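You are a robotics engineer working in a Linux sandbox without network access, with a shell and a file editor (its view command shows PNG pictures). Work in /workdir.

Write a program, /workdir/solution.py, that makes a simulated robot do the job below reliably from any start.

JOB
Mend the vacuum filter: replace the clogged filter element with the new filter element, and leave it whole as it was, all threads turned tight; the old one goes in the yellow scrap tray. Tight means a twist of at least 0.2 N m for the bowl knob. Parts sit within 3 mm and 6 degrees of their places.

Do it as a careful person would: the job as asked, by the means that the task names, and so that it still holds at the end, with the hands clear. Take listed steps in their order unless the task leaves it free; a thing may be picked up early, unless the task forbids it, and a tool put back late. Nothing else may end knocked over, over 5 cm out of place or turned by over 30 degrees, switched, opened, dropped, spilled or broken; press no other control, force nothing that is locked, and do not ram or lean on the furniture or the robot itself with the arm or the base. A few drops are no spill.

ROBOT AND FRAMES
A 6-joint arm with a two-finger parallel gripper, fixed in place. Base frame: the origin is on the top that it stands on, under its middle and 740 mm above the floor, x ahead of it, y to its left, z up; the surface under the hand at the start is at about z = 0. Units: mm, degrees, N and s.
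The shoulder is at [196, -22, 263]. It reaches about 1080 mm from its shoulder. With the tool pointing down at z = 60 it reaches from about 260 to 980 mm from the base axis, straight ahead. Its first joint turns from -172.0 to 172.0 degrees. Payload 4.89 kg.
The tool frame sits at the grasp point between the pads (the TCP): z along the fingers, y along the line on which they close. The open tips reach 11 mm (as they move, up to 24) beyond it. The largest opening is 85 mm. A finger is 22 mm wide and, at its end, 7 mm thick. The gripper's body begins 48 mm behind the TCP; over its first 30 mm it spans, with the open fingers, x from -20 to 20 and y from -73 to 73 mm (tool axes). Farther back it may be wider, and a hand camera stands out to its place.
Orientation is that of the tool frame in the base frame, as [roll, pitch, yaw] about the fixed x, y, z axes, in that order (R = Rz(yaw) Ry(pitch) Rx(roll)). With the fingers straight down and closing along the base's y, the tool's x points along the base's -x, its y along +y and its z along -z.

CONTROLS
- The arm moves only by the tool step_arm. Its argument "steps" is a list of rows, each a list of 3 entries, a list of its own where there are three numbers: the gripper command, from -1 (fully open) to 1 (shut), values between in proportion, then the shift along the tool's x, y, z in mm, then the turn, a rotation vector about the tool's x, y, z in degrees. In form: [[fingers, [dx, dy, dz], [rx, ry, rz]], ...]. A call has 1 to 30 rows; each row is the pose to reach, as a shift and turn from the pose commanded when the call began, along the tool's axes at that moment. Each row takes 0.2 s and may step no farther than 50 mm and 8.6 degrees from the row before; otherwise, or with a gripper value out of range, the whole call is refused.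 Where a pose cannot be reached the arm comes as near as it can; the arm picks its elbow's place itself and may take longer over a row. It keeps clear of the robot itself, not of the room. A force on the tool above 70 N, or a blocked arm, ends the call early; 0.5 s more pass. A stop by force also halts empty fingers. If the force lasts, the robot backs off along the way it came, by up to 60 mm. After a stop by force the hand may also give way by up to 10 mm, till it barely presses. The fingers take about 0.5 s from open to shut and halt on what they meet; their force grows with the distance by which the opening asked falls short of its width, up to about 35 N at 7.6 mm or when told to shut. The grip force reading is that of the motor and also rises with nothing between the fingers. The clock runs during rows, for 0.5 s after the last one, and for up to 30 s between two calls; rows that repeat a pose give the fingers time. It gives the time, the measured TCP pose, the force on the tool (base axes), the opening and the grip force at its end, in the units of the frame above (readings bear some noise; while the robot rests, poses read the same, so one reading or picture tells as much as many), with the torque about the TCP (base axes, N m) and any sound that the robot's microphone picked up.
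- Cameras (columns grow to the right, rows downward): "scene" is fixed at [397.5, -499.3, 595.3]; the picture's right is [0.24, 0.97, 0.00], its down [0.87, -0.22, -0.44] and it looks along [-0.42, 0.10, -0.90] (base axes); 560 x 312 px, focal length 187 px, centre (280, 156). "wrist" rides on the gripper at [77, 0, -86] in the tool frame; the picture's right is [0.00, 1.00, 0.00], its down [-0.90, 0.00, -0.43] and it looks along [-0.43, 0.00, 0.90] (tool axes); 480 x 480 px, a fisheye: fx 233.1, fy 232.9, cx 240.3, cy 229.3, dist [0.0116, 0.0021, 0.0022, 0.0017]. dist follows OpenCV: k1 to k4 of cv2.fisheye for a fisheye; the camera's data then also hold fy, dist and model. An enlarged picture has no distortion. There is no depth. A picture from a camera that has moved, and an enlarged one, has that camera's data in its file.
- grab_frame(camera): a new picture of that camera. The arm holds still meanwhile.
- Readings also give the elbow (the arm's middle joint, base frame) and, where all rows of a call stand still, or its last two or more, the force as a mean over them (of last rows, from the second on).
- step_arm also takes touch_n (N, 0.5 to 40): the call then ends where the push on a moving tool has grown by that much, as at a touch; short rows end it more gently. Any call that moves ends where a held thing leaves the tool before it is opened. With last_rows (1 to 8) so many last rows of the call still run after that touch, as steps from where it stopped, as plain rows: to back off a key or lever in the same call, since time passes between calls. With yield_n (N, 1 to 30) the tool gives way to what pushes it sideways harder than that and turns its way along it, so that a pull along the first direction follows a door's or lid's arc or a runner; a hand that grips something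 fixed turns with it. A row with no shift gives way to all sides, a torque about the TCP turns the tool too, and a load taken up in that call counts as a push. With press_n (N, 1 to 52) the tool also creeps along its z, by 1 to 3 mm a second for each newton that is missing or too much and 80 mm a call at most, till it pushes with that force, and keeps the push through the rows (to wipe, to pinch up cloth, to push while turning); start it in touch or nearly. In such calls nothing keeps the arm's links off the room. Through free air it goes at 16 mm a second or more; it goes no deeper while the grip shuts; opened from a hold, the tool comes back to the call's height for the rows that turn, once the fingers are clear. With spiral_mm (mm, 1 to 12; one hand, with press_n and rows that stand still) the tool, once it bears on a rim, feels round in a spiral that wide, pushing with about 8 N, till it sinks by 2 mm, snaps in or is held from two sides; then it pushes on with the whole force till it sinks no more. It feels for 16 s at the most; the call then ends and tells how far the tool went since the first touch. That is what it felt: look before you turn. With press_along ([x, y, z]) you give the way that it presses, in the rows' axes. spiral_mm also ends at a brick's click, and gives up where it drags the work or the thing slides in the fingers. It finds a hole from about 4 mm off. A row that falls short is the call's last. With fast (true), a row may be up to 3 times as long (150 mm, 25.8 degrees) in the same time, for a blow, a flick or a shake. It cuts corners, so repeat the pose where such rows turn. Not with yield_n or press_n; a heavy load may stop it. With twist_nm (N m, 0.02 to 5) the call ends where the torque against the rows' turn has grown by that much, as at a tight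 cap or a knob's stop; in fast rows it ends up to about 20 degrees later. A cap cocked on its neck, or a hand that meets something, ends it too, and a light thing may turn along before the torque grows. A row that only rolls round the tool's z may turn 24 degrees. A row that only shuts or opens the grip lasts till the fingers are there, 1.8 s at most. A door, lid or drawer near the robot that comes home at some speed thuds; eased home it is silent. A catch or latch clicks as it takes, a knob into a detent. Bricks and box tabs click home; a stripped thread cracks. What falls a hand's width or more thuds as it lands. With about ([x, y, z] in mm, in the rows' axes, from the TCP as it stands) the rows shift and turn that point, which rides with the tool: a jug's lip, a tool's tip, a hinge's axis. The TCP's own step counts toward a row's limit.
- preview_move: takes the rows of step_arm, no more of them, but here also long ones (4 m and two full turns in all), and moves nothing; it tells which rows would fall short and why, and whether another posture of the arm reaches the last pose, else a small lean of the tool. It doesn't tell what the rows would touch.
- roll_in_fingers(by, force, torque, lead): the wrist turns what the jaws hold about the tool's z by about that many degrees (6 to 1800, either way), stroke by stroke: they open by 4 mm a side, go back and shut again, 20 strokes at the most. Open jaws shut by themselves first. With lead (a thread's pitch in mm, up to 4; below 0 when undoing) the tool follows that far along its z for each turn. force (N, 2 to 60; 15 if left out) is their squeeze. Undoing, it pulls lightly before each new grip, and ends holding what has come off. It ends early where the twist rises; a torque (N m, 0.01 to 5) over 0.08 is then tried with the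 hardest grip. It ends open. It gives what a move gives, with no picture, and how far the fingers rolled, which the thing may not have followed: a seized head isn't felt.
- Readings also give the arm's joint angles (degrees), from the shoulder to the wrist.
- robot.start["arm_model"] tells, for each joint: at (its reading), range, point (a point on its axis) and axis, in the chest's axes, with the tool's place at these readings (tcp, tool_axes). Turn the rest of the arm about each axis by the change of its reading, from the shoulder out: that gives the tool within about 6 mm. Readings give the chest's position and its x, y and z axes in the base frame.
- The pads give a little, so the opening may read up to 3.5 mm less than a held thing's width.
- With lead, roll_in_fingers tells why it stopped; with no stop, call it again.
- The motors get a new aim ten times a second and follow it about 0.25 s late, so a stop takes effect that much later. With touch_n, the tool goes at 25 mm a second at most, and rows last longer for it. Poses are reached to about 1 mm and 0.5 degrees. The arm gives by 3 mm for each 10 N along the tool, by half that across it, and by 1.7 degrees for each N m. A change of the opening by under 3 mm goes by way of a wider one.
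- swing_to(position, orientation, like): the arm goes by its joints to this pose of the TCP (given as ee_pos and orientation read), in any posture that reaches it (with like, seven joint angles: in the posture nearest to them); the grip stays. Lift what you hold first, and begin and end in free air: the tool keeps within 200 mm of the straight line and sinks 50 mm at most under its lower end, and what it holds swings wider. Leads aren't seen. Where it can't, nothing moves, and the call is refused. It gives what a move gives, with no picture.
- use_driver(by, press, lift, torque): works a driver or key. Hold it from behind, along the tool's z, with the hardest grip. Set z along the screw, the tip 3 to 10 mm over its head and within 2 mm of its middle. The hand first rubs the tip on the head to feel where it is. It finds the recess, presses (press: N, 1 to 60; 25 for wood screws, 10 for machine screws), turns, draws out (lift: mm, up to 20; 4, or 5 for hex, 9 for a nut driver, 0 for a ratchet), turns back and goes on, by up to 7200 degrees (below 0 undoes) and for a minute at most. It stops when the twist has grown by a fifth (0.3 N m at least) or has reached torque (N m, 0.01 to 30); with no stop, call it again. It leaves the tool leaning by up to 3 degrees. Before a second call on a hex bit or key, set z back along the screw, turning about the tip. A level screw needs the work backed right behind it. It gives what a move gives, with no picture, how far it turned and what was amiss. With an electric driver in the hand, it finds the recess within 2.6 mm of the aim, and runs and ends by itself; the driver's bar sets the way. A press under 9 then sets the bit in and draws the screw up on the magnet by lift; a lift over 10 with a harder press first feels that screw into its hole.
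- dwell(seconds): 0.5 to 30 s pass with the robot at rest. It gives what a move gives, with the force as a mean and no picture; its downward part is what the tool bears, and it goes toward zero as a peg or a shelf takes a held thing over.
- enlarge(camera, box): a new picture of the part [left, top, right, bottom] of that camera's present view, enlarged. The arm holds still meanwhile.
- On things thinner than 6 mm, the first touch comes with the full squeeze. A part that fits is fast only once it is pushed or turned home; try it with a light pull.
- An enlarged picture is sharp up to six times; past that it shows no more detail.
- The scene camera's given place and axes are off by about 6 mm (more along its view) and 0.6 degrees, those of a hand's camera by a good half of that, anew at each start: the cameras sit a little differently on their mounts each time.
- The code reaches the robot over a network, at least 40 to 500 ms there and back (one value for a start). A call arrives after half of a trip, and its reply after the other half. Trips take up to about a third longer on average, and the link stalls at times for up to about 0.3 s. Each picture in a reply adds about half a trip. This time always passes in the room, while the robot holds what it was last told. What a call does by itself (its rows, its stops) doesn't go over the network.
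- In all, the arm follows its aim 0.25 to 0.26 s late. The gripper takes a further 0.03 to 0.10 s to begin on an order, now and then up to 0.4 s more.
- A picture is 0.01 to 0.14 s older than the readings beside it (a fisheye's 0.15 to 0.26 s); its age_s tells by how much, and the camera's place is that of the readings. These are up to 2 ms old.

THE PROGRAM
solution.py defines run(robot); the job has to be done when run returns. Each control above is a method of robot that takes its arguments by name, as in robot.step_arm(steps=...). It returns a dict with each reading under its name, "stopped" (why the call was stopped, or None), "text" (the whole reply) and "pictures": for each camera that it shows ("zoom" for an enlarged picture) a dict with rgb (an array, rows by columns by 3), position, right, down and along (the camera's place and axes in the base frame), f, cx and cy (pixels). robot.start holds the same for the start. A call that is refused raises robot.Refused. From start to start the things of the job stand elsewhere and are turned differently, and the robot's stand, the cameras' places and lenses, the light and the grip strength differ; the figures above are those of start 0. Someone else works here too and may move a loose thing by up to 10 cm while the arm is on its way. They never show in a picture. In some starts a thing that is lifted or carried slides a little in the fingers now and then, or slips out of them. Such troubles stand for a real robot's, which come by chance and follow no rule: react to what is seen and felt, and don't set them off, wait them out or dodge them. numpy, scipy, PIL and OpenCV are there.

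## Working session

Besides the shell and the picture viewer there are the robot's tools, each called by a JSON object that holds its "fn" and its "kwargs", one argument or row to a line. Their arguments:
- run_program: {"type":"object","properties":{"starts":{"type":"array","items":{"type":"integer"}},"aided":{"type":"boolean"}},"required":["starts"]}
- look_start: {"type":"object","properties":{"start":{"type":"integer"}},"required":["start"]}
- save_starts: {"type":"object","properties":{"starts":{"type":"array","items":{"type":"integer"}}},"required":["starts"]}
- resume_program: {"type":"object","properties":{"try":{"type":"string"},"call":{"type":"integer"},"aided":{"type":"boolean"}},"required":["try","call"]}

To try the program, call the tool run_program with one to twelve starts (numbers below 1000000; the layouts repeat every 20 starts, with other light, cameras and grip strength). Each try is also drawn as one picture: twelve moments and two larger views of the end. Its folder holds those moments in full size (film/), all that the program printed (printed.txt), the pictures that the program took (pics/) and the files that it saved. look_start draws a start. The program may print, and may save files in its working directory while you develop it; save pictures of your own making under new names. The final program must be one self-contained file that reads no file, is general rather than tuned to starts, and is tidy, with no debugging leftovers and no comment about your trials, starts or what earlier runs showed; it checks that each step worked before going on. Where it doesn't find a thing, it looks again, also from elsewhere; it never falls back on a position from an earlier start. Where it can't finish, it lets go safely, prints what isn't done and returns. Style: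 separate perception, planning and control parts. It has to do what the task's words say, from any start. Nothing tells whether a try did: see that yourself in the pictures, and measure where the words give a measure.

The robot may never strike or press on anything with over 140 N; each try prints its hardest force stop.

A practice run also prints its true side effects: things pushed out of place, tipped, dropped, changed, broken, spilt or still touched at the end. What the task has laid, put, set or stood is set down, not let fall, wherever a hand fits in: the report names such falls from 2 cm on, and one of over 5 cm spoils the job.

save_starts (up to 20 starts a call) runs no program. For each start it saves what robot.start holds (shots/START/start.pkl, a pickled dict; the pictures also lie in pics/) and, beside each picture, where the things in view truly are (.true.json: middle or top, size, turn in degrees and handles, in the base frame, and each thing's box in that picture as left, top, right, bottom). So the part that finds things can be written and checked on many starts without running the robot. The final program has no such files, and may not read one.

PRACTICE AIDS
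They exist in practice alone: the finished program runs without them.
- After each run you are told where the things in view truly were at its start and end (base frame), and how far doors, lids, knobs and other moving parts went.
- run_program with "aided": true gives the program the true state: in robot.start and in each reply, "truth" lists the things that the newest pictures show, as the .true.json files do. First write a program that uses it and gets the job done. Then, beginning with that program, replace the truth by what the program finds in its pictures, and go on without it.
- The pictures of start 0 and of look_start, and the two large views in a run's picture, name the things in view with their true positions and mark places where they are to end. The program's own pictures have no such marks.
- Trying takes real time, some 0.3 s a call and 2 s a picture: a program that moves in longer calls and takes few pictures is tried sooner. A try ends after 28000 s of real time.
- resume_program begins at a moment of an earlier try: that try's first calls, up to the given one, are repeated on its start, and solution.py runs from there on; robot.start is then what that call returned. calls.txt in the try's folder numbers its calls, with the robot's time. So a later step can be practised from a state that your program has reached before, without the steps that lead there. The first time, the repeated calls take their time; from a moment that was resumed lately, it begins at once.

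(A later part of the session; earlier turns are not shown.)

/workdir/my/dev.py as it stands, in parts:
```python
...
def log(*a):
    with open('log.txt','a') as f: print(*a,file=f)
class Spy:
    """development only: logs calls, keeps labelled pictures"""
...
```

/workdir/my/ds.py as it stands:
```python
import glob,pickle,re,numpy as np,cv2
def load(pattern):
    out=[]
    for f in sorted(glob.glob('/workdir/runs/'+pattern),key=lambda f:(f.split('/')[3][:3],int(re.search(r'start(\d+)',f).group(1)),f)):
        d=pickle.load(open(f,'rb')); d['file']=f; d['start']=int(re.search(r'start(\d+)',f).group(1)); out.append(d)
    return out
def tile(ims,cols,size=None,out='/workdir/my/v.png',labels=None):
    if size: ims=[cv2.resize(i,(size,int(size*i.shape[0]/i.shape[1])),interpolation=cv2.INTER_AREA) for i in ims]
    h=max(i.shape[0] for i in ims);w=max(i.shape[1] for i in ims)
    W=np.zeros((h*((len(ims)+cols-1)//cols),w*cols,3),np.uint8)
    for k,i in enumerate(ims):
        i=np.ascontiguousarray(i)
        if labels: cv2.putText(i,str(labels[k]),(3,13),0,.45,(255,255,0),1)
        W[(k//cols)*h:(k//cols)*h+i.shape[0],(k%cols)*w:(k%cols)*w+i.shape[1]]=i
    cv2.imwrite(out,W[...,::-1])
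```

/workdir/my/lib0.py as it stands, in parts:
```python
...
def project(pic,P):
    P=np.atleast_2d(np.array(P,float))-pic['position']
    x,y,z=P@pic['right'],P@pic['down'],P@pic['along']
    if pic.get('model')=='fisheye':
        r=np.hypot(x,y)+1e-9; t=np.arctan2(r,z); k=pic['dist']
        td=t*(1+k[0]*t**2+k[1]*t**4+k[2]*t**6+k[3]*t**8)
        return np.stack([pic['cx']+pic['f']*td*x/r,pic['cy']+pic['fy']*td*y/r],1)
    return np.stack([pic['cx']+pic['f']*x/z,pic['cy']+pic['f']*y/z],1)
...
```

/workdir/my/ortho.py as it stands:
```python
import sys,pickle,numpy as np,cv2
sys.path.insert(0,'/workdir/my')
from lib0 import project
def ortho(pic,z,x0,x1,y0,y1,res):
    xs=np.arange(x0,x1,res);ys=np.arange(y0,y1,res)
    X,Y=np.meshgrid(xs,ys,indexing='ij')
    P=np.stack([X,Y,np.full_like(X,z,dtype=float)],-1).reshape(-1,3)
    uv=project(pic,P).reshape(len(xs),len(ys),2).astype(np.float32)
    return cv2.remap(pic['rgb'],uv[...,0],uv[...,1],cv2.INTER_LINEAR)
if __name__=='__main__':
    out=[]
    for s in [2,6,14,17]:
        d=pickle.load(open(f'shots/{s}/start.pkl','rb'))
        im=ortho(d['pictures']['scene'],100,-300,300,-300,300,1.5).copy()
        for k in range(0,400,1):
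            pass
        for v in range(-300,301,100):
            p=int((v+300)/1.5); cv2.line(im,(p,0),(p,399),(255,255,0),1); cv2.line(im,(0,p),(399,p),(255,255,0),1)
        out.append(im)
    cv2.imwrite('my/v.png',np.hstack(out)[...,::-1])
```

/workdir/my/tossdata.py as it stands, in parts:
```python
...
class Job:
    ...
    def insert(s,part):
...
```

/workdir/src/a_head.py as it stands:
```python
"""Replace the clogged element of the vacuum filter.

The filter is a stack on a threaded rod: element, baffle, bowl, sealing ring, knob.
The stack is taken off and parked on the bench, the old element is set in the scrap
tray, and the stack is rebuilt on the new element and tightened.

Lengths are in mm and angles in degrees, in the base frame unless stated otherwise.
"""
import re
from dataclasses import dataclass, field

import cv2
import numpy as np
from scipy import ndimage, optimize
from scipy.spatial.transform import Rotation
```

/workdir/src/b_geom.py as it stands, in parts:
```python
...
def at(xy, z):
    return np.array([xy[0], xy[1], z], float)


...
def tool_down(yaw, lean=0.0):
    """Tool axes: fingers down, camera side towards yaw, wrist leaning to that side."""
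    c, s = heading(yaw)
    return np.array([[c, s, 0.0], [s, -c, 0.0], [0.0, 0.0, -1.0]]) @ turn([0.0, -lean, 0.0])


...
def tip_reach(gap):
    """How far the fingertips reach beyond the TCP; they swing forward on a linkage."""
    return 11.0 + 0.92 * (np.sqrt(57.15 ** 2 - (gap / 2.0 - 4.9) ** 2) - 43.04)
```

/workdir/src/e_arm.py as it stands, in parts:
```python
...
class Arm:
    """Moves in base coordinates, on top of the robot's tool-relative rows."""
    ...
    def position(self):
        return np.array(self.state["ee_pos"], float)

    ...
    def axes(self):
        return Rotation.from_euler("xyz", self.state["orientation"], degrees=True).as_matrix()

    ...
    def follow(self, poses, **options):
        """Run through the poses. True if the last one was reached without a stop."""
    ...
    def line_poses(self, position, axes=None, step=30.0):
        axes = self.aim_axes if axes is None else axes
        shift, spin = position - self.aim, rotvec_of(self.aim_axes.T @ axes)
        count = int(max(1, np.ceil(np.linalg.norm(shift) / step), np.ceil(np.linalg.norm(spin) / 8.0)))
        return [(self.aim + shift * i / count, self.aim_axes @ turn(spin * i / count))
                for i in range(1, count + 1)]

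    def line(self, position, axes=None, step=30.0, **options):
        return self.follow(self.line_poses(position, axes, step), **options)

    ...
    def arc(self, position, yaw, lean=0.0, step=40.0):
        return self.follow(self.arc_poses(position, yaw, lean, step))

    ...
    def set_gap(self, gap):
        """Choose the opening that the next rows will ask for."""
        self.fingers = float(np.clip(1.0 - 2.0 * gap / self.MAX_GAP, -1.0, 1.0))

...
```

```bash
cd /workdir && grep -B7 -A2 "left the tool" runs/014_start5/log.txt | sed 's/o\[[^]]*\] //' | cut -c1-170; echo; grep -B8 -A1 "NATURAL" runs/014_start9/log.txt | sed 's/o\[[^]]*\] //'| cut -c1-200; grep "regrab" runs/014_start*/log.txt | awk '{print $(NF-2),$(NF-1),$NF}' | tr '\n' ';'; grep -i "force" runs/014_start9/log.txt | cut -c1-250
```

```text
   truth sealing ring [219.0, -559.0, 6.0] tilt 0 yaw -61.0 [0.0, 12.0] 
   RESULT sealing ring {'name': 'sealing ring', 'centre': [219.0, -559.0, 6.0], 'size': [26.0, 26.0, 12.0], 'yaw': -61.0, 'tilt': 0, 'foot_top_z': [0.0, 12.0]}
  #81 307.9 5  p[219.7, -557.8, 201.3] F[-0.7, 0.7, 0.3] Tz-0.03 gap85.1 j7 59.9 
  #82 308.8 1  p[218.8, -559.1, 199.6] F[0.5, 0.3, -0.8] Tz0.01 gap85.1 j7 60.0 
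  #83 310.9 7  p[219.0, -559.5, 46.6] F[-0.3, 0.0, -0.4] Tz-0.02 gap85.1 j7 60.0 
  #84 312.5 4 {'touch_n': 5} p[218.5, -559.2, 33.8] F[0.4, -1.3, 1.2] Tz0.03 gap40.7 j7 60.0 stopped in row 4: TOUCH
  #85 313.6 1  p[218.4, -559.2, 35.8] F[-0.05, 0.98, 5.16] Tz-0.02 gap0.0 j7 59.9 
  #86 314.6 9  p[218.5, -559.4, 47.9] F[0.0, -0.4, 0.5] Tz-0.01 gap0.0 j7 60.0 stopped in row 3: the held thing left the tool; the commanded pose is now the measured one
   regrab sealing ring 0 0.0 0.0
  #87 316.6 6  p[217.6, -558.3, 199.0] F[0.1, -1.0, -0.8] Tz0.02 gap85.1 j7 59.9 
--
  #242 552.5 4  p[235.0, -445.6, 199.5] F[-0.1, -0.1, 0.2] Tz0.0 gap85.2 j7 45.2 
  #243 553.3 1  p[235.0, -445.7, 199.2] F[0.2, 0.1, -0.5] Tz0.0 gap85.2 j7 45.2 
  #244 555.1 5  p[234.3, -446.5, 90.6] F[-0.4, -0.1, -0.7] Tz-0.01 gap85.2 j7 44.7 
  #245 557.4 8 {'touch_n': 5} p[234.6, -446.2, 52.1] F[1.1, 0.4, 0.0] Tz0.0 gap71.3 j7 44.7 
  #246 559.0 1  p[234.6, -446.1, 52.2] F[0.12, -0.28, 0.18] Tz-0.02 gap40.3 j7 44.7 
  #247 561.3 8  p[234.8, -446.3, 200.3] F[0.2, -0.1, 0.2] Tz0.01 gap40.3 j7 44.8 
   regrab new filter element 0 40.3 40.3
  #248 565.4 12  p[290.9, -453.8, 200.7] F[0.4, 0.5, -0.4] Tz0.0 gap0.0 j7 -36.9 heard: thud | stopped in row 12: the held thing left the tool; the commanded pose is now 
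  #249 567.8 8  p[291.4, -454.8, 126.1] F[1.1, -0.1, 0.8] Tz0.0 gap0.0 j7 -15.0 
  #250 569.3 1  p[291.5, -454.9, 125.6] F[-0.1, 0.1, 0.15] Tz-0.01 gap85.4 j7 -14.9 

  #258 644.2 7  p[274.5, -453.7, 199.6] F[0.5, 0.0, 0.1] Tz0.02 gap84.7 j7 -0.3 stops so far: 1, the hardest at 70 N
  #259 645.4 2  p[275.6, -456.0, 183.8] F[-0.3, 0.4, -0.3] Tz-0.01 gap84.7 j7 -0.3 stops so far: 1, the hardest at 70 N
  #261 647.3 3  p[274.2, -456.2, 125.8] F[0.3, 0.3, -0.5] Tz-0.02 gap62.1 j7 0.2 stops so far: 1, the hardest at 70 N
  #262 649.2 5 {'touch_n': 5} p[274.3, -456.8, 103.5] F[0.3, 0.7, -0.2] Tz-0.01 gap62.1 j7 0.2 stops so far: 1, the hardest at 70 N
  #263 650.4 1  p[274.4, -456.9, 103.7] F[0.02, -0.22, 0.14] Tz0.02 gap39.9 j7 0.2 stops so far: 1, the hardest at 70 N
   truth clogged filter element [274.0, -456.0, 68.0] tilt 0 yaw -55.0 [40.0, 96.0] 
  #265 652.1 2  p[274.6, -456.2, 112.8] F[-0.1, 0.0, -0.2] Tz-0.01 gap39.9 j7 0.2 stops so far: 1, the hardest at 70 N
  #266 654.5 8  p[275.3, -456.4, 224.8] F[0.0, 0.0, -15.3] Tz-0.01 gap7.7 j7 0.3 stops so far: 1, the hardest at 70 N
   NATURAL Dropped('clogged filter element')
  #267 656.1 1  p[275.0, -457.3, 225.4] F[-0.05, -0.06, -2.75] Tz0.03 gap85.0 j7 0.2 stops so far: 1, the hardest at 70 N
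180 33.7 33.7;180 33.8 33.8;0 26.1 26.1;0 56.6 56.6;90 76.0 76.0;90 55.9 55.9;90 56.1 56.1;0 40.1 40.1;90 55.8 55.8;180 33.1 33.1;0 0.0 0.0;90 76.3 76.3;90 55.7 55.7;90 56.1 56.1;0 40.3 40.3;0 39.6 39.6;180 34.0 34.0;0 33.2 33.2;0 25.5 25.5;0 25.6 25.6;0 56.2 56.2;90 76.2 76.2;0 18.0 18.0;180 43.0 43.0;90 56.0 56.0;90 56.0 56.0;0 39.6 39.4;90 55.7 55.7;180 33.3 33.3;0 24.9 24.9;180 25.1 25.1;0 56.6 56.6;90 76.2 76.2;0 30.5 16.7;180 43.1 43.1;0 39.8 39.8;90 56.1 56.1;  #18 95.6 roll_in_fingers {'by': -1800, 'lead': -1.25, 'force': 25, 'torque': 1.0} p[275.1, -456.4, 157.0] o[-180.0, 0.5, -110.2] F[0.01, 0.03, -0.15] Tz-0.03 gap50.4 j7 -150.0 fingers rolled: -870.0 | strokes: 6
  #19 169.4 roll_in_fingers {'by': -1800, 'lead': -1.25, 'force': 25} p[274.8, -456.1, 162.0] o[179.4, -0.5, -110.9] F[0.19, 0.22, -0.02] Tz0.0 gap49.6 j7 -148.9 fingers rolled: -900.0 | strokes: 6
  #20 215.2 roll_in_fingers {'by': -1800, 'lead': -1.25, 'force': 25} p[274.8, -456.2, 170.1] o[179.4, -0.4, -111.1] F[0.1, 1.2, 0.3] Tz0.0 gap34.1 j7 -148.8 fingers rolled: -540.0 | strokes: 4 | stopped: it has come off its thread and is still held
  #217 563.2 1  p[369.1, -374.3, 27.6] o[179.9, 0.1, 83.2] F[-0.56, 0.77, 3.1] Tz-0.03 gap30.5 j7 30.3 stops so far: 1, the hardest at 70 N | stopped in row 1: the force on the tool passed its limit at 70 N (the readings are from after the stop); the
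```

```bash
cd /workdir && python - <<'E'
import sys; sys.path.insert(0,'my')
from ds import *
D=load('014_start*/d*near_*.pkl')
names={'knobb':'bowl knob','rings':'sealing ring','bowlf':'filter bowl','plateb':'baffle plate','elementc':'clogged filter element','elementn':'new filter element'}
D.sort(key=lambda d:d['tag'])
D=[d for d in D if d['truth'][names[d['tag'][5:]]]['tilt']>5 or 'knob' in d['tag'] or 'bowl' in d['tag']]
print(len(D))
tile([d['pic']['rgb'] for d in D],8,240,labels=[f"{d['start']} {d['tag'][5:]} {d['truth'][names[d['tag'][5:]]]['tilt']}" for d in D])
E
```

```text
39
```

View /workdir/my/v.png

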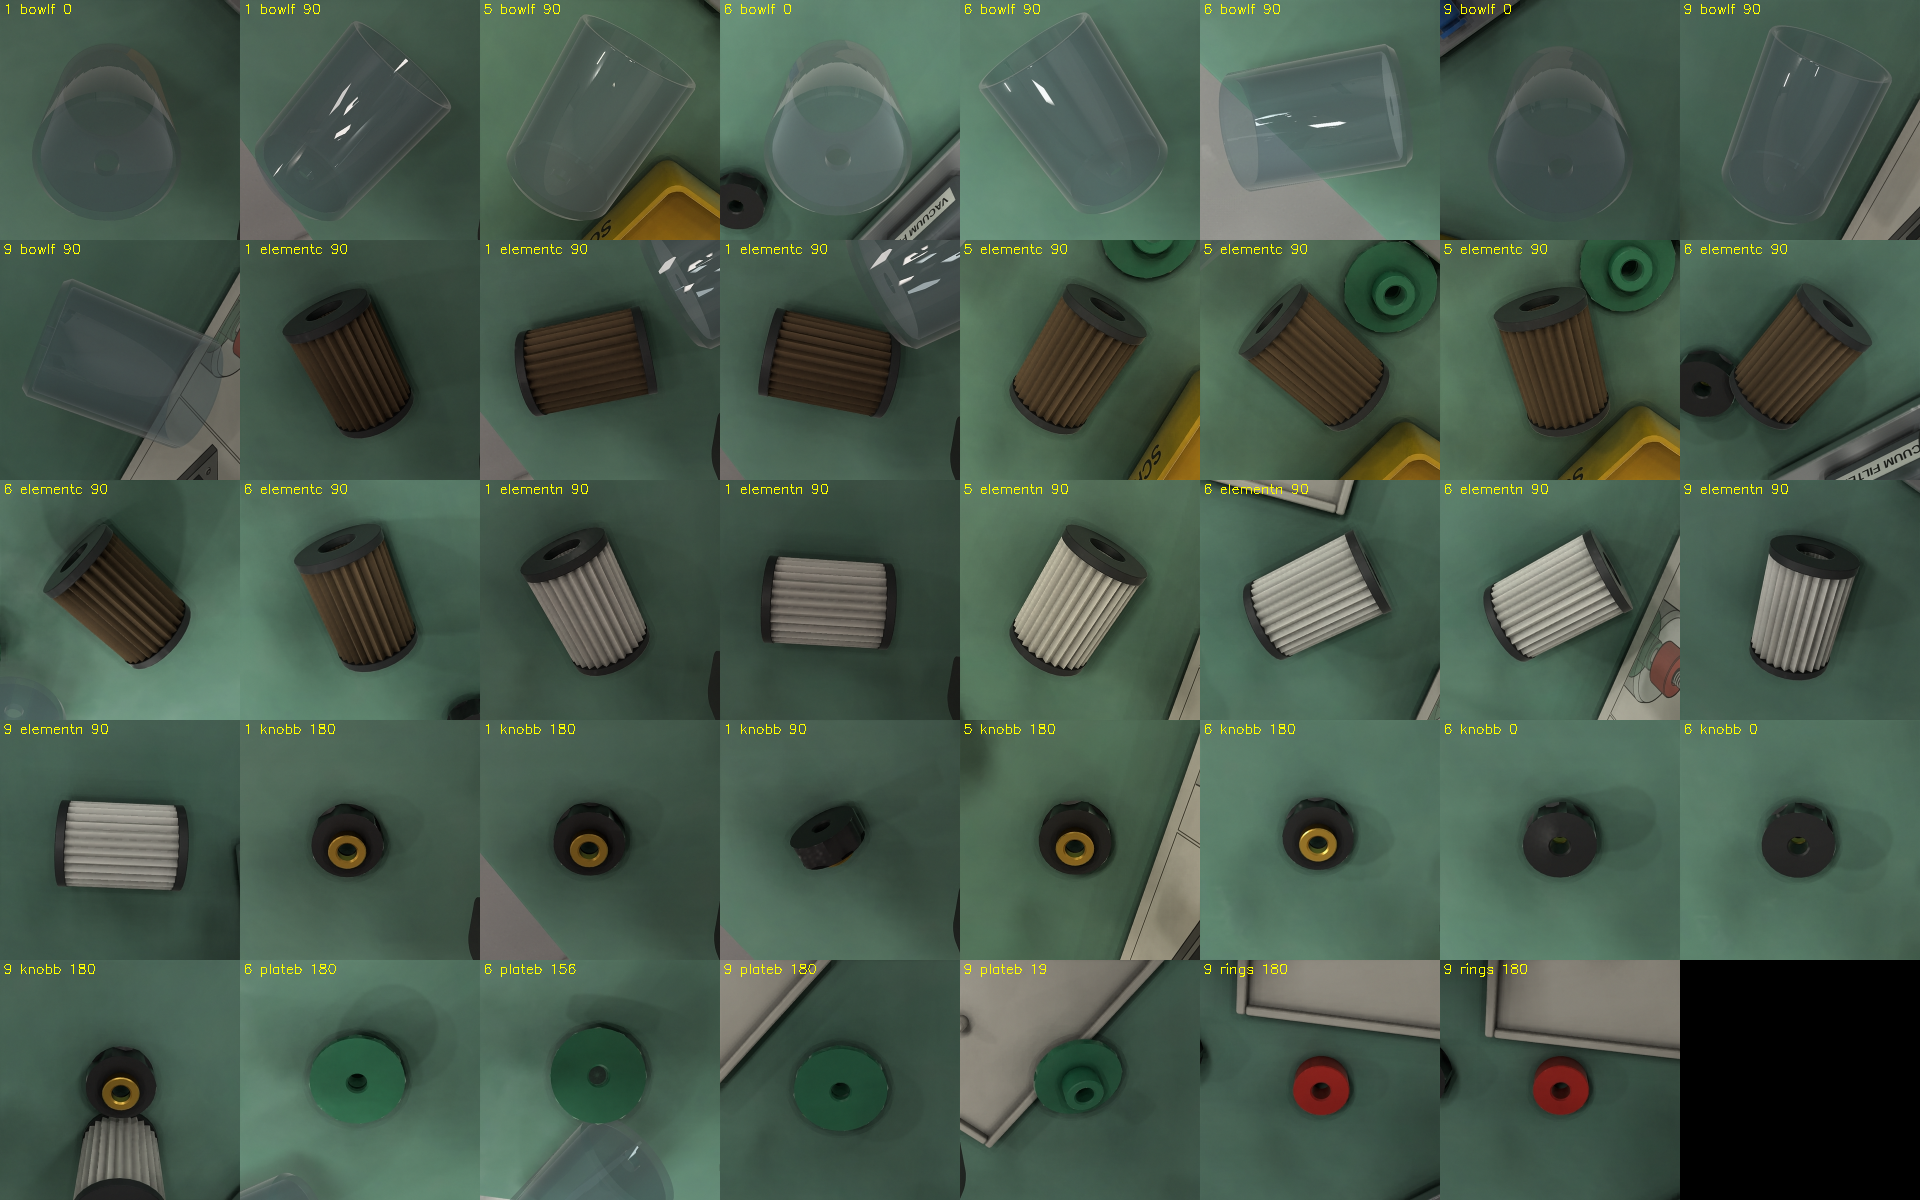

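```bash
cd /workdir && python - <<'E'
import sys; sys.path.insert(0,'my')
from ds import *
from ortho import ortho
ims=[]
for s in (1,6,9,16+20):
    d=load(f'01[12]_start{s}/d*survey0.pkl')[0]
    im=np.ascontiguousarray(ortho(d['pic'],0,-100,1000,-900,700,3))
    for x in range(0,1000,200): cv2.line(im,(0,(x+100)//3),(600,(x+100)//3),(255,255,0) if x==0 else (0,255,255),1)
    for y in range(-800,700,200): cv2.line(im,((y+900)//3,0),((y+900)//3,400),(255,255,0) if y==0 else (0,255,255),1)
    ims.append(im)
tile(ims,2)
E
```

```text
(no output)
```

View /workdir/my/v.png

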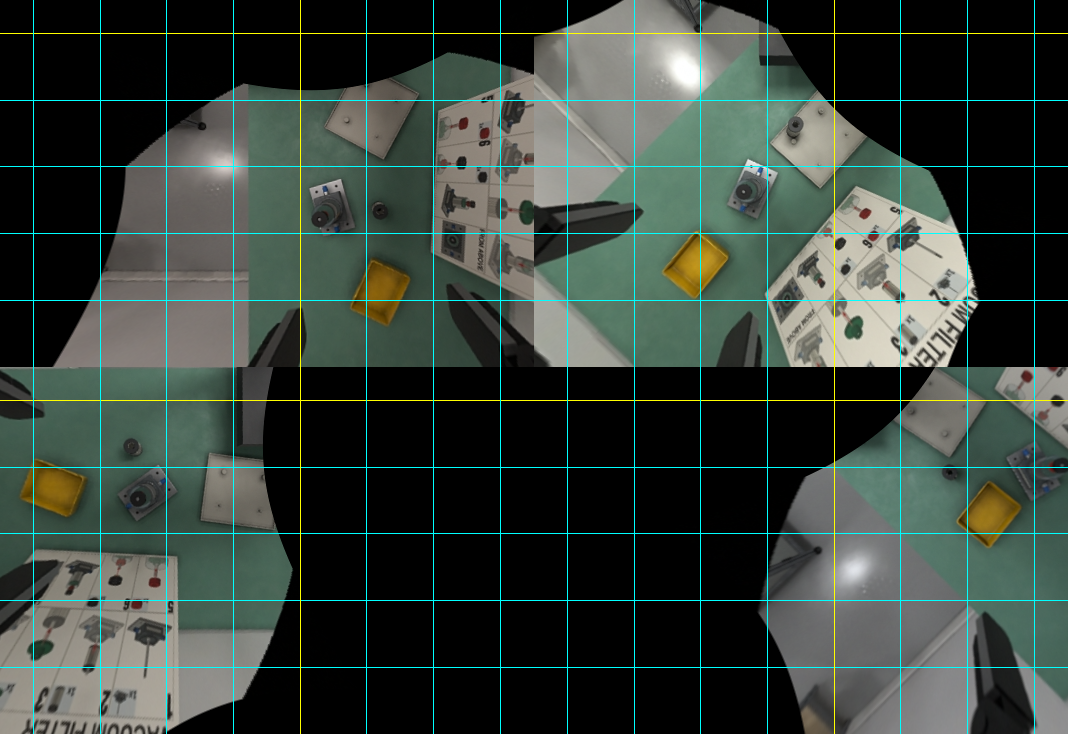

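```bash
cd /workdir && cat > my/leantest.py <<'E'
def run(robot):
    r=Spy(robot,verbose=False); a=Arm(r); k=a.kin
    print(robot.start['arm_model'])
    for xy,dirn,leans in (((690,-110),90,(30,40,48,56,-50,-60,-70,-78)),((420,-70),0,(35,45,-60,-72)),((680,-70),180,(30,40,-45,-60))):
        xy=np.array(xy,float)
        for lean in leans:
            yaw=dirn if lean>0 else dirn+180
            a.set_gap(35); a.arc(at(xy,260),yaw); R=tool_down(yaw,lean)
            P=a.line_poses(at(xy,150),R)
            rows=a.rows(P+[(at(xy,20),R)]); t=robot.preview_move(steps=rows)['text']
            if 'fall short' in t: log(dirn,lean,'PREVIEW',t[:300].replace('\n',' ')); continue
            a.follow(P); a.line(at(xy,5),R,step=5,touch_n=3)
            tips=a.position+a.axes[:,2]*tip_reach(a.gap)
            log(dirn,lean,'tcp z',a.position[2],'corner z',round(tips[2]-11*abs(a.axes[2,0]),1),a.state['force'],a.state['ft_torque'],a.state['joint angles'],a.state['text'].split('\n')[-1][:60])
            if lean in(-70,40,-60):
                r.tag=f'l{dirn}_{lean}'; r.grab_frame(camera='scene')
            a.line(at(xy,150),R); a.line(at(xy,260),tool_down(yaw))
E
cat src/a_head.py src/b_geom.py src/e_arm.py my/dev.py my/leantest.py > solution.py
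```

```text
(no output)
```

{"fn": "run_program", "kwargs": {
  "starts": [1],
  "aided": true
}}

```text
start 1: the program ran to its end; ended at 202 s after 94 calls; force stops 0; side effects: none; picture: runs/015_start1/film.png
truly, at the start (base frame, mm): filter head middle [523.0, 103.0, 72.0], turned 16.0 degrees; new filter element middle [525.0, 240.0, 28.0], turned 160.0 degrees; baffle plate middle [523.0, 103.0, 104.0], turned 16.0 degrees; filter bowl middle [523.0, 103.0, 78.0], turned 16.0 degrees; sealing ring middle [523.0, 103.0, 122.0], turned 16.0 degrees; bowl knob middle [523.0, 103.0, 137.0], turned 16.0 degrees; clogged filter element middle [523.0, 103.0, 68.0], turned 16.0 degrees; yellow scrap tray top [756.0, 243.0, 4.0], turned -25.0 degrees
truly, at the end (base frame, mm): filter head middle [522.0, 103.0, 72.0], turned 16.0 degrees; new filter element middle [525.0, 240.0, 28.0], turned 160.0 degrees; baffle plate middle [522.0, 103.0, 104.0], turned 16.0 degrees; filter bowl middle [522.0, 103.0, 78.0], turned 16.0 degrees; sealing ring middle [522.0, 103.0, 122.0], turned 16.0 degrees; bowl knob middle [522.0, 103.0, 137.0], turned 12.0 degrees; clogged filter element middle [522.0, 103.0, 68.0], turned 16.0 degrees; yellow scrap tray top [756.0, 243.0, 4.0], turned -25.0 degrees; scrap tray middle [756.0, 243.0, 18.0], turned -25.0 degrees
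{'at': [-35.12, 13.62, 0.0, 97.22, 110.88, 90.02, -35.11], 'range': [[-170.0, 170.0], [-95.0, 112.0], [0.0, 0.0], [2.0, 164.0], [-66.0, 273.0], [-170.0, 170.0], [-175.0, 175.0]], 'point': [[60.0, 0.0, 0.0], [139.4, 112.9, 0.0], [139.4, 112.9, 0.0], [145.9, -51.9, 413.1], [445.6, -262.6, 273.6], [518.6, -158.7, 273.6], [600.4, -216.3, 173.6]], 'axis': [[0.0, 0.0, 1.0], [0.5753, 0.8179, 0.0], [0.0, 0.0, 0.0], [0.5753, 0.8179, 0.0], [-0.5753, -0.8179, 0.0], [-0.8179, 0.5753, -0.0006], [0.0003, -0.0007, -1.0]], 'slides': [False, False, False, False, False, False, False], 'tcp': [600.5, -216.4, 31.6], 'tool_axes': [[-1.0, 0.0002, -0.0003], [0.0002, 1.0, -0.0007], [0.0003, -0.0007, -1.0]]}
```

```bash
cd /workdir && cat runs/015_start1/log.txt; python - <<'E'
import sys; sys.path.insert(0,'my')
from ds import *
D=load('015_start1/d*.pkl')
tile([d['pic']['rgb'] for d in D],3,560,labels=[d['tag'] for d in D])
E
```

```text
90 30 tcp z 25.3 corner z 0.2 [-0.2, -0.1, 1.1] [-0.02, 0.02, 0.04] [-11.2, 46.5, 0.0, 101.2, 154.2, 119.4, 77.2] stopped in row 27: the force on the tool changed by as much 
90 40 tcp z 24.7 corner z 0.3 [0.4, -0.3, 1.6] [-0.01, 0.05, -0.05] [-7.9, 49.6, 0.0, 100.6, 156.7, 129.6, 80.0] stopped in row 28: the force on the tool changed by as much 
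90 48 tcp z 23.8 corner z 0.5 [-0.9, 0.4, 0.9] [-0.03, -0.02, 0.04] [-5.7, 52.7, 0.0, 99.2, 157.8, 137.8, 81.9] stopped in row 27: the force on the tool changed by as much 
90 56 tcp z 31.1 corner z 9.3 [0.2, -0.3, -0.2] [0.02, 0.02, 0.05] [-3.9, 55.4, 0.0, 97.8, 159.4, 145.9, 83.5] stopped in row 28: the arm was blocked (forearm on something
90 -50 tcp z 23.9 corner z 1.0 [-0.3, 0.2, -0.1] [-0.01, 0.0, -0.03] [-5.2, 53.7, 0.0, 99.1, 159.6, 140.1, -98.5] stopped in row 29: the force on the tool changed by as much 
90 -60 tcp z 55.3 corner z 34.4 [0.3, -0.1, 0.2] [0.01, 0.05, -0.02] [-3.0, 54.1, 0.0, 97.7, 157.6, 149.7, -96.0] stopped in row 25: the arm was blocked (forearm on something
90 -70 PREVIEW would fall short: row 9, 10 (row 9: the arm would meet the robot's body; short by 7.0 mm and 4.0 degrees; no clear posture reaches the last pose from here; it does with the tool turned by [0.0, -5.0, 14.0] degrees about the base axes)
90 -78 PREVIEW would fall short: row 9, 10, 11 (row 9: the arm would meet the robot's body; short by 7.0 mm and 5.0 degrees; no clear posture reaches the last pose from here; it does with the tool turned by [0.0, -3.0, 15.0] degrees about the base axes)
0 35 tcp z 25.3 corner z 0.4 [0.6, -0.1, 0.8] [0.04, 0.05, -0.01] [-23.5, 31.4, 0.0, 121.3, 120.0, 103.3, 160.5] stopped in row 27: the force on the tool changed by as much 
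0 45 tcp z 23.9 corner z 0.1 [0.8, 0.4, 1.4] [0.0, -0.01, -0.01] [-21.8, 36.5, 0.0, 114.1, 107.7, 105.3, 164.3] stopped in row 27: the force on the tool changed by as much 
0 -60 tcp z 21.1 corner z 0.2 [0.3, 0.1, 1.2] [0.02, 0.03, -0.02] [-20.7, 45.3, 0.0, 103.3, 90.3, 107.7, -10.6] stopped in row 28: the force on the tool changed by as much 
0 -72 tcp z 24.6 corner z 7.2 [1.1, -0.2, 0.1] [0.04, -0.01, 0.02] [-19.6, 52.1, 0.0, 95.3, 76.4, 108.7, -6.3] stopped in row 28: the force on the tool changed by as much 
180 30 tcp z 25.5 corner z 0.4 [0.7, 0.1, 0.8] [-0.01, 0.01, -0.01] [-23.3, 44.3, 0.0, 120.8, 193.1, 78.7, -20.4] stopped in row 27: the force on the tool changed by as much 
180 40 tcp z 25.0 corner z 0.6 [-0.9, 0.2, 1.3] [0.0, 0.02, 0.03] [-25.1, 49.4, 0.0, 123.9, 210.4, 74.3, -19.8] stopped in row 28: the force on the tool changed by as much 
180 -45 tcp z 24.1 corner z 0.3 [-0.9, 0.4, 1.1] [-0.01, 0.0, 0.0] [-25.9, 52.9, 0.0, 124.0, 218.9, 72.1, 161.1] stopped in row 28: the force on the tool changed by as much 
180 -60 tcp z 44.3 corner z 23.5 [-0.6, -0.3, -0.2] [0.0, -0.03, 0.0] [-28.6, 60.6, 0.0, 123.9, 241.3, 65.6, 165.0] stopped in row 27: the arm was blocked (forearm on something
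```

View /workdir/my/v.png

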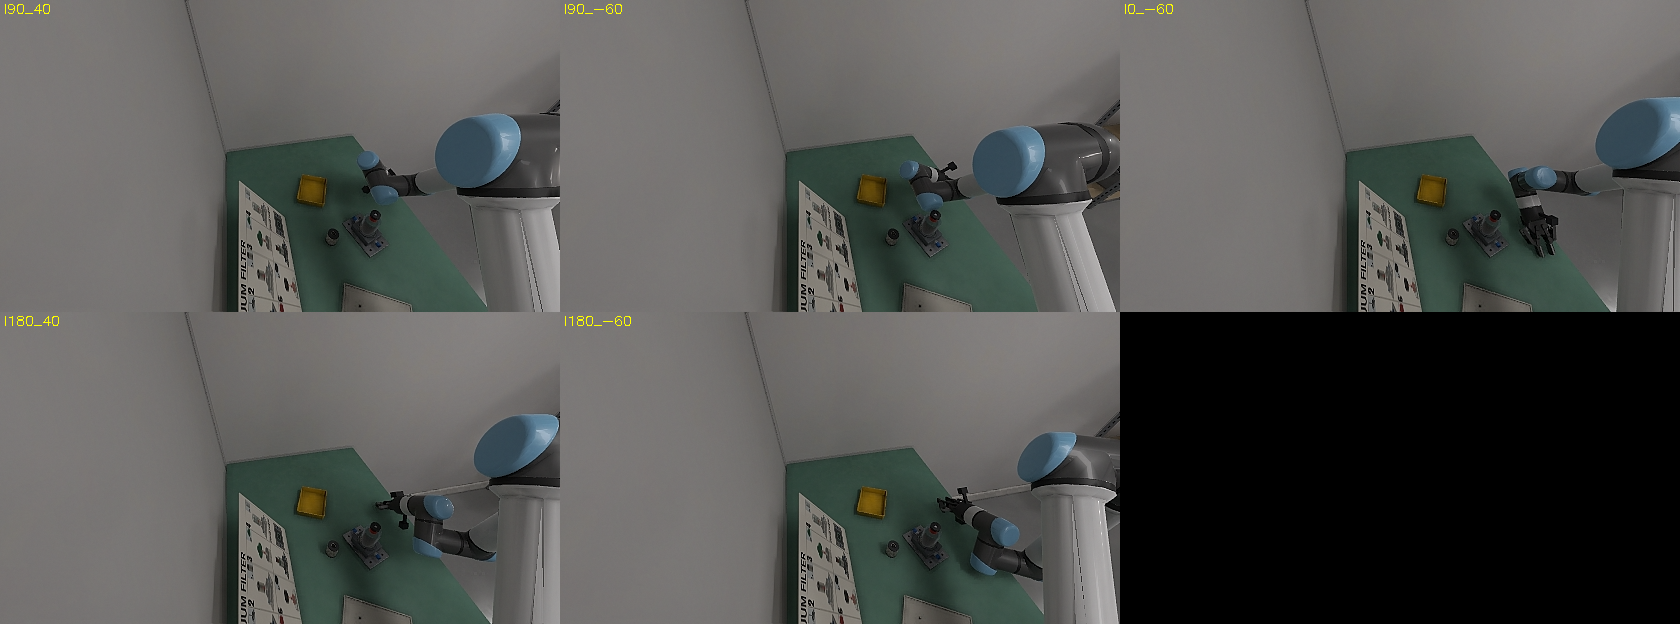

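```bash
cd /workdir && cat > my/colstat.py <<'E'
import sys; sys.path.insert(0,'my')
from ds import *
from lib0 import project
from collections import defaultdict
def feat(rgb):
    L=np.log(cv2.GaussianBlur(rgb,(0,0),1.0).astype(np.float32)+6)
    return np.stack([L[...,0]-L[...,1],L[...,2]-L[...,1],L.mean(-1)],-1)
S=defaultdict(list)
def samp(F,pic,P):
    uv=project(pic,P).round().astype(int); ok=(uv>=0).all(1)&(uv<480).all(1)
    return F[uv[ok,1],uv[ok,0]]
def ring(c,r,z,angs=None):
    a=np.linspace(0,6.28,24) if angs is None else angs
    return np.stack([c[0]+r*np.cos(a),c[1]+r*np.sin(a),a*0+z],1)
import itertools
for run,g in itertools.groupby(load('01[1-4]_*/d*.pkl'),key=lambda d:d['file'].split('/')[3]):
    g=list(g); F=feat(g[0]['pic']['rgb']); m=(F[...,0]<-.15)&(F[...,0]>-.6)&(F[...,1]<.05)&(F[...,1]>-.5)&(F[...,2]>3.5); mat=np.median(F[m],0); print(run,mat.round(2),np.percentile(F[m]-mat,[2,98],axis=0).T.round(2).tolist())
    for d in g:
        tag=d['tag']; T=d['truth']; pic=d['pic']
        if d['cam']=='scene': continue
        F=feat(pic['rgb'])-mat
        def add(k,P):
            v=samp(F,pic,P)
            if len(v): S[k].append(np.median(v,0))
        def side(c,r,z):
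            b=np.arctan2(*(pic['position'][:2]-c[:2])[::-1]); return ring(c,r,z,b+np.linspace(-.8,.8,24))
        if tag.startswith('cal'): add('knob top',ring(T['bowl knob']['centre'],11,146))
        if tag=='survey2' : 
            t=T['filter head']; u=np.array([np.cos(np.radians(t['yaw'])),np.sin(np.radians(t['yaw']))])
            add('tray',ring(T['yellow scrap tray']['top'],30,4))
            if 'filter parts tray' in T: add('ptray',ring(T['filter parts tray']['centre'],30,6))
        if tag[:4] in('near','clos','mid_','elem'):
            for n,key in(('bowl knob','knobb'),('sealing ring','rings'),('filter bowl','bowlf'),('baffle plate','plateb'),('new filter element','elementn'),('clogged filter element','elementc')):
                if not(tag.endswith(key) or tag=='elem' and key=='elementn'): continue
                t=T[n]; c=np.array(t['centre']); top=t['foot_top_z'][1]
                if t['tilt']<3:
                    add(n+' top',ring(c,{'k':11,'r':9,'b':15,'p':15,'e':14}[key[0]],top if key[0]!='p' else 4))
                    if tag[:4] in('near','clos') and key[0]!='p': add(n+' side',side(c,t['size'][0]/2,c[2]))
                elif t['tilt']>177:
                    add(n+' inv',ring(c,{'k':7,'r':9,'b':15,'p':15,'e':14}[key[0]],top))
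                elif abs(t['tilt']-90)<3: add(n+' lying',ring(c,8,c[2]*1.3))
for k,v in sorted(S.items()):
    v=np.array(v); print(k,len(v),np.percentile(v,[0,50,100],axis=0).T.round(2).tolist())
E
python my/colstat.py | sed 's/000000[0-9]*//g; s/99999[0-9]*//g'
```

```text
011_start0 [-0.25 -0.19  4.55] [[-0.03, 0.06], [-0.02, 0.03], [-0.54, 0.16]]
011_start1 [-0.25 -0.15  4.36] [[-0.03, 0.07], [-0.03, 0.03], [-0.41, 0.25]]
011_start2 [-0.28 -0.13  4.55] [[-0.03, 0.09], [-0.02, 0.04], [-0.59, 0.22]]
011_start3 [-0.25 -0.14  4.47] [[-0.03, 0.07], [-0.02, 0.03], [-0.57, 0.21]]
011_start5 [-0.27 -0.22  4.69] [[-0.03, 0.08], [-0.02, 0.03], [-0.57, 0.3]]
011_start6 [-0.3  -0.16  4.69] [[-0.03, 0.1], [-0.02, 0.04], [-0.48, 0.2]]
011_start7 [-0.29 -0.12  4.42] [[-0.03, 0.1], [-0.03, 0.03], [-0.55, 0.23]]
011_start8 [-0.3  -0.13  4.5 ] [[-0.03, 0.1], [-0.02, 0.04], [-0.47, 0.22]]
011_start9 [-0.29 -0.14  4.42] [[-0.03, 0.08], [-0.02, 0.03], [-0.57, 0.2]]
011_start10 [-0.23 -0.19  4.49] [[-0.03, 0.06], [-0.03, 0.03], [-0.62, 0.23]]
011_start11 [-0.25 -0.2   4.48] [[-0.03, 0.07], [-0.02, 0.03], [-0.5, 0.31]]
011_start24 [-0.27 -0.19  4.45] [[-0.03, 0.08], [-0.02, 0.03], [-0.56, 0.29]]
012_start12 [-0.27 -0.13  4.51] [[-0.03, 0.08], [-0.02, 0.03], [-0.47, 0.29]]
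012_start13 [-0.26 -0.13  4.73] [[-0.03, 0.07], [-0.02, 0.03], [-0.47, 0.27]]
012_start14 [-0.25 -0.17  4.46] [[-0.03, 0.06], [-0.02, 0.03], [-0.44, 0.25]]
012_start17 [-0.29 -0.09  4.5 ] [[-0.03, 0.09], [-0.02, 0.03], [-0.57, 0.28]]
012_start18 [-0.35 -0.07  4.41] [[-0.04, 0.15], [-0.03, 0.05], [-0.68, 0.28]]
012_start19 [-0.25 -0.17  4.47] [[-0.03, 0.06], [-0.02, 0.03], [-0.55, 0.3]]
012_start35 [-0.22 -0.2   4.59] [[-0.03, 0.05], [-0.02, 0.03], [-0.42, 0.26]]
012_start36 [-0.31 -0.12  4.5 ] [[-0.03, 0.11], [-0.03, 0.04], [-0.46, 0.28]]
013_start0 [-0.25 -0.19  4.55] [[-0.03, 0.06], [-0.02, 0.03], [-0.54, 0.16]]
013_start2 [-0.28 -0.13  4.55] [[-0.03, 0.09], [-0.02, 0.04], [-0.58, 0.22]]
013_start7 [-0.29 -0.12  4.42] [[-0.03, 0.1], [-0.03, 0.03], [-0.55, 0.23]]
014_start1 [-0.25 -0.15  4.36] [[-0.03, 0.07], [-0.03, 0.03], [-0.41, 0.25]]
014_start5 [-0.27 -0.22  4.69] [[-0.03, 0.08], [-0.02, 0.03], [-0.56, 0.29]]
014_start6 [-0.3  -0.16  4.69] [[-0.03, 0.1], [-0.02, 0.04], [-0.47, 0.2]]
014_start9 [-0.29 -0.14  4.42] [[-0.03, 0.08], [-0.02, 0.03], [-0.57, 0.2]]
baffle plate inv 6 [[-0.43, -0.4, -0.38], [-0.16, -0.16, -0.15], [-0.51, -0.39, -0.22]]
baffle plate top 11 [[-0.44, -0.37, -0.29], [-0.17, -0.15, -0.13], [-0.55, -0.41, -0.2]]
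bowl knob inv 15 [[0.31, 0.34, 0.55], [-0.79, -0.14, 0.08], [-1.12, -0.71, -0.26]]
bowl knob lying 3 [[0.2, 0.28, 0.3], [0.04, 0.05, 0.11], [-0.99, -0.6, -0.57]]
bowl knob side 4 [[0.02, 0.06, 0.18], [0.02, 0.03, 0.06], [-1.16, -0.96, -0.25]]
bowl knob top 10 [[0.29, 0.3, 0.32], [0.12, 0.14, 0.14], [-0.96, -0.82, -0.71]]
clogged filter element lying 27 [[0.49, 0.5, 0.51], [-0.18, -0.16, -0.14], [-0.8, -0.62, -0.33]]
clogged filter element top 2 [[0.29, 0.29, 0.29], [0.14, 0.14, 0.14], [-0.79, -0.76, -0.73]]
filter bowl lying 18 [[0.09, 0.11, 0.15], [0.13, 0.13, 0.14], [-0.19, -0.04, 0.08]]
filter bowl side 6 [[0.11, 0.14, 0.21], [0.06, 0.08, 0.09], [-0.08, 0.02, 0.32]]
filter bowl top 12 [[0.07, 0.11, 0.14], [0.1, 0.13, 0.13], [-0.1, -0.03, 0.11]]
knob top 116 [[0.29, 0.31, 0.32], [0.12, 0.13, 0.17], [-1.1, -0.84, -0.32]]
new filter element lying 21 [[0.31, 0.31, 0.32], [0.07, 0.08, 0.09], [0.21, 0.37, 0.56]]
new filter element side 14 [[0.25, 0.28, 0.31], [0.03, 0.05, 0.06], [-0.18, 0.01, 0.2]]
new filter element top 44 [[0.27, 0.29, 0.3], [0.12, 0.14, 0.15], [-0.85, -0.62, -0.17]]
ptray 19 [[0.31, 0.32, 0.32], [0.06, 0.06, 0.08], [-0.06, 0.43, 0.54]]
sealing ring inv 6 [[1.5, 1.52, 1.54], [-0.01, 0.01, 0.02], [-0.5, -0.44, -0.32]]
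sealing ring side 7 [[0.02, 1.38, 1.52], [-0.03, -0.0, 0.01], [-0.82, -0.59, -0.18]]
sealing ring top 17 [[1.27, 1.42, 1.52], [-0.02, 0.0, 0.03], [-0.55, -0.38, -0.18]]
tray 20 [[0.52, 0.57, 0.58], [-1.4, -1.27, -0.74], [-0.28, -0.15, 0.33]]
```

```bash
cd /workdir && python - <<'E'
import sys; sys.path.insert(0,'my')
from ds import *
d=load('014_start6/d*near_knobb.pkl')[0]; print({k:v for k,v in d['pic'].items() if k!='rgb'})
D=[d]+load('014_start6/d*near_plateb.pkl')[:1]+load('014_start6/d*near_bowlf.pkl')[:2]+load('014_start1/d*near_knobb.pkl')[2:]+load('013_start2/d*close_plateb.pkl')
ims=[]
for d in D:
    im=d['pic']['rgb']
    if 'bowl' not in d['tag']: im=cv2.resize(im[110:370,110:370],(480,480),interpolation=cv2.INTER_CUBIC)
    ims.append(np.clip((im/255.)**.7*330-30,0,255).astype(np.uint8))
tile(ims,3)
E
grep -m3 "enlarge\|grab_frame" runs/013_start0/log.txt | cut -c1-400
```

```text
{'position': array([ 418.2, -344.1,  160.8]), 'right': array([ 0.6686,  0.7436, -0.001 ]), 'down': array([ 0.6709, -0.6025,  0.4324]), 'along': array([ 0.3209, -0.2897, -0.9017]), 'f': 713.3, 'cx': 241.0, 'cy': 219.7, 'age_s': 0.221}
```

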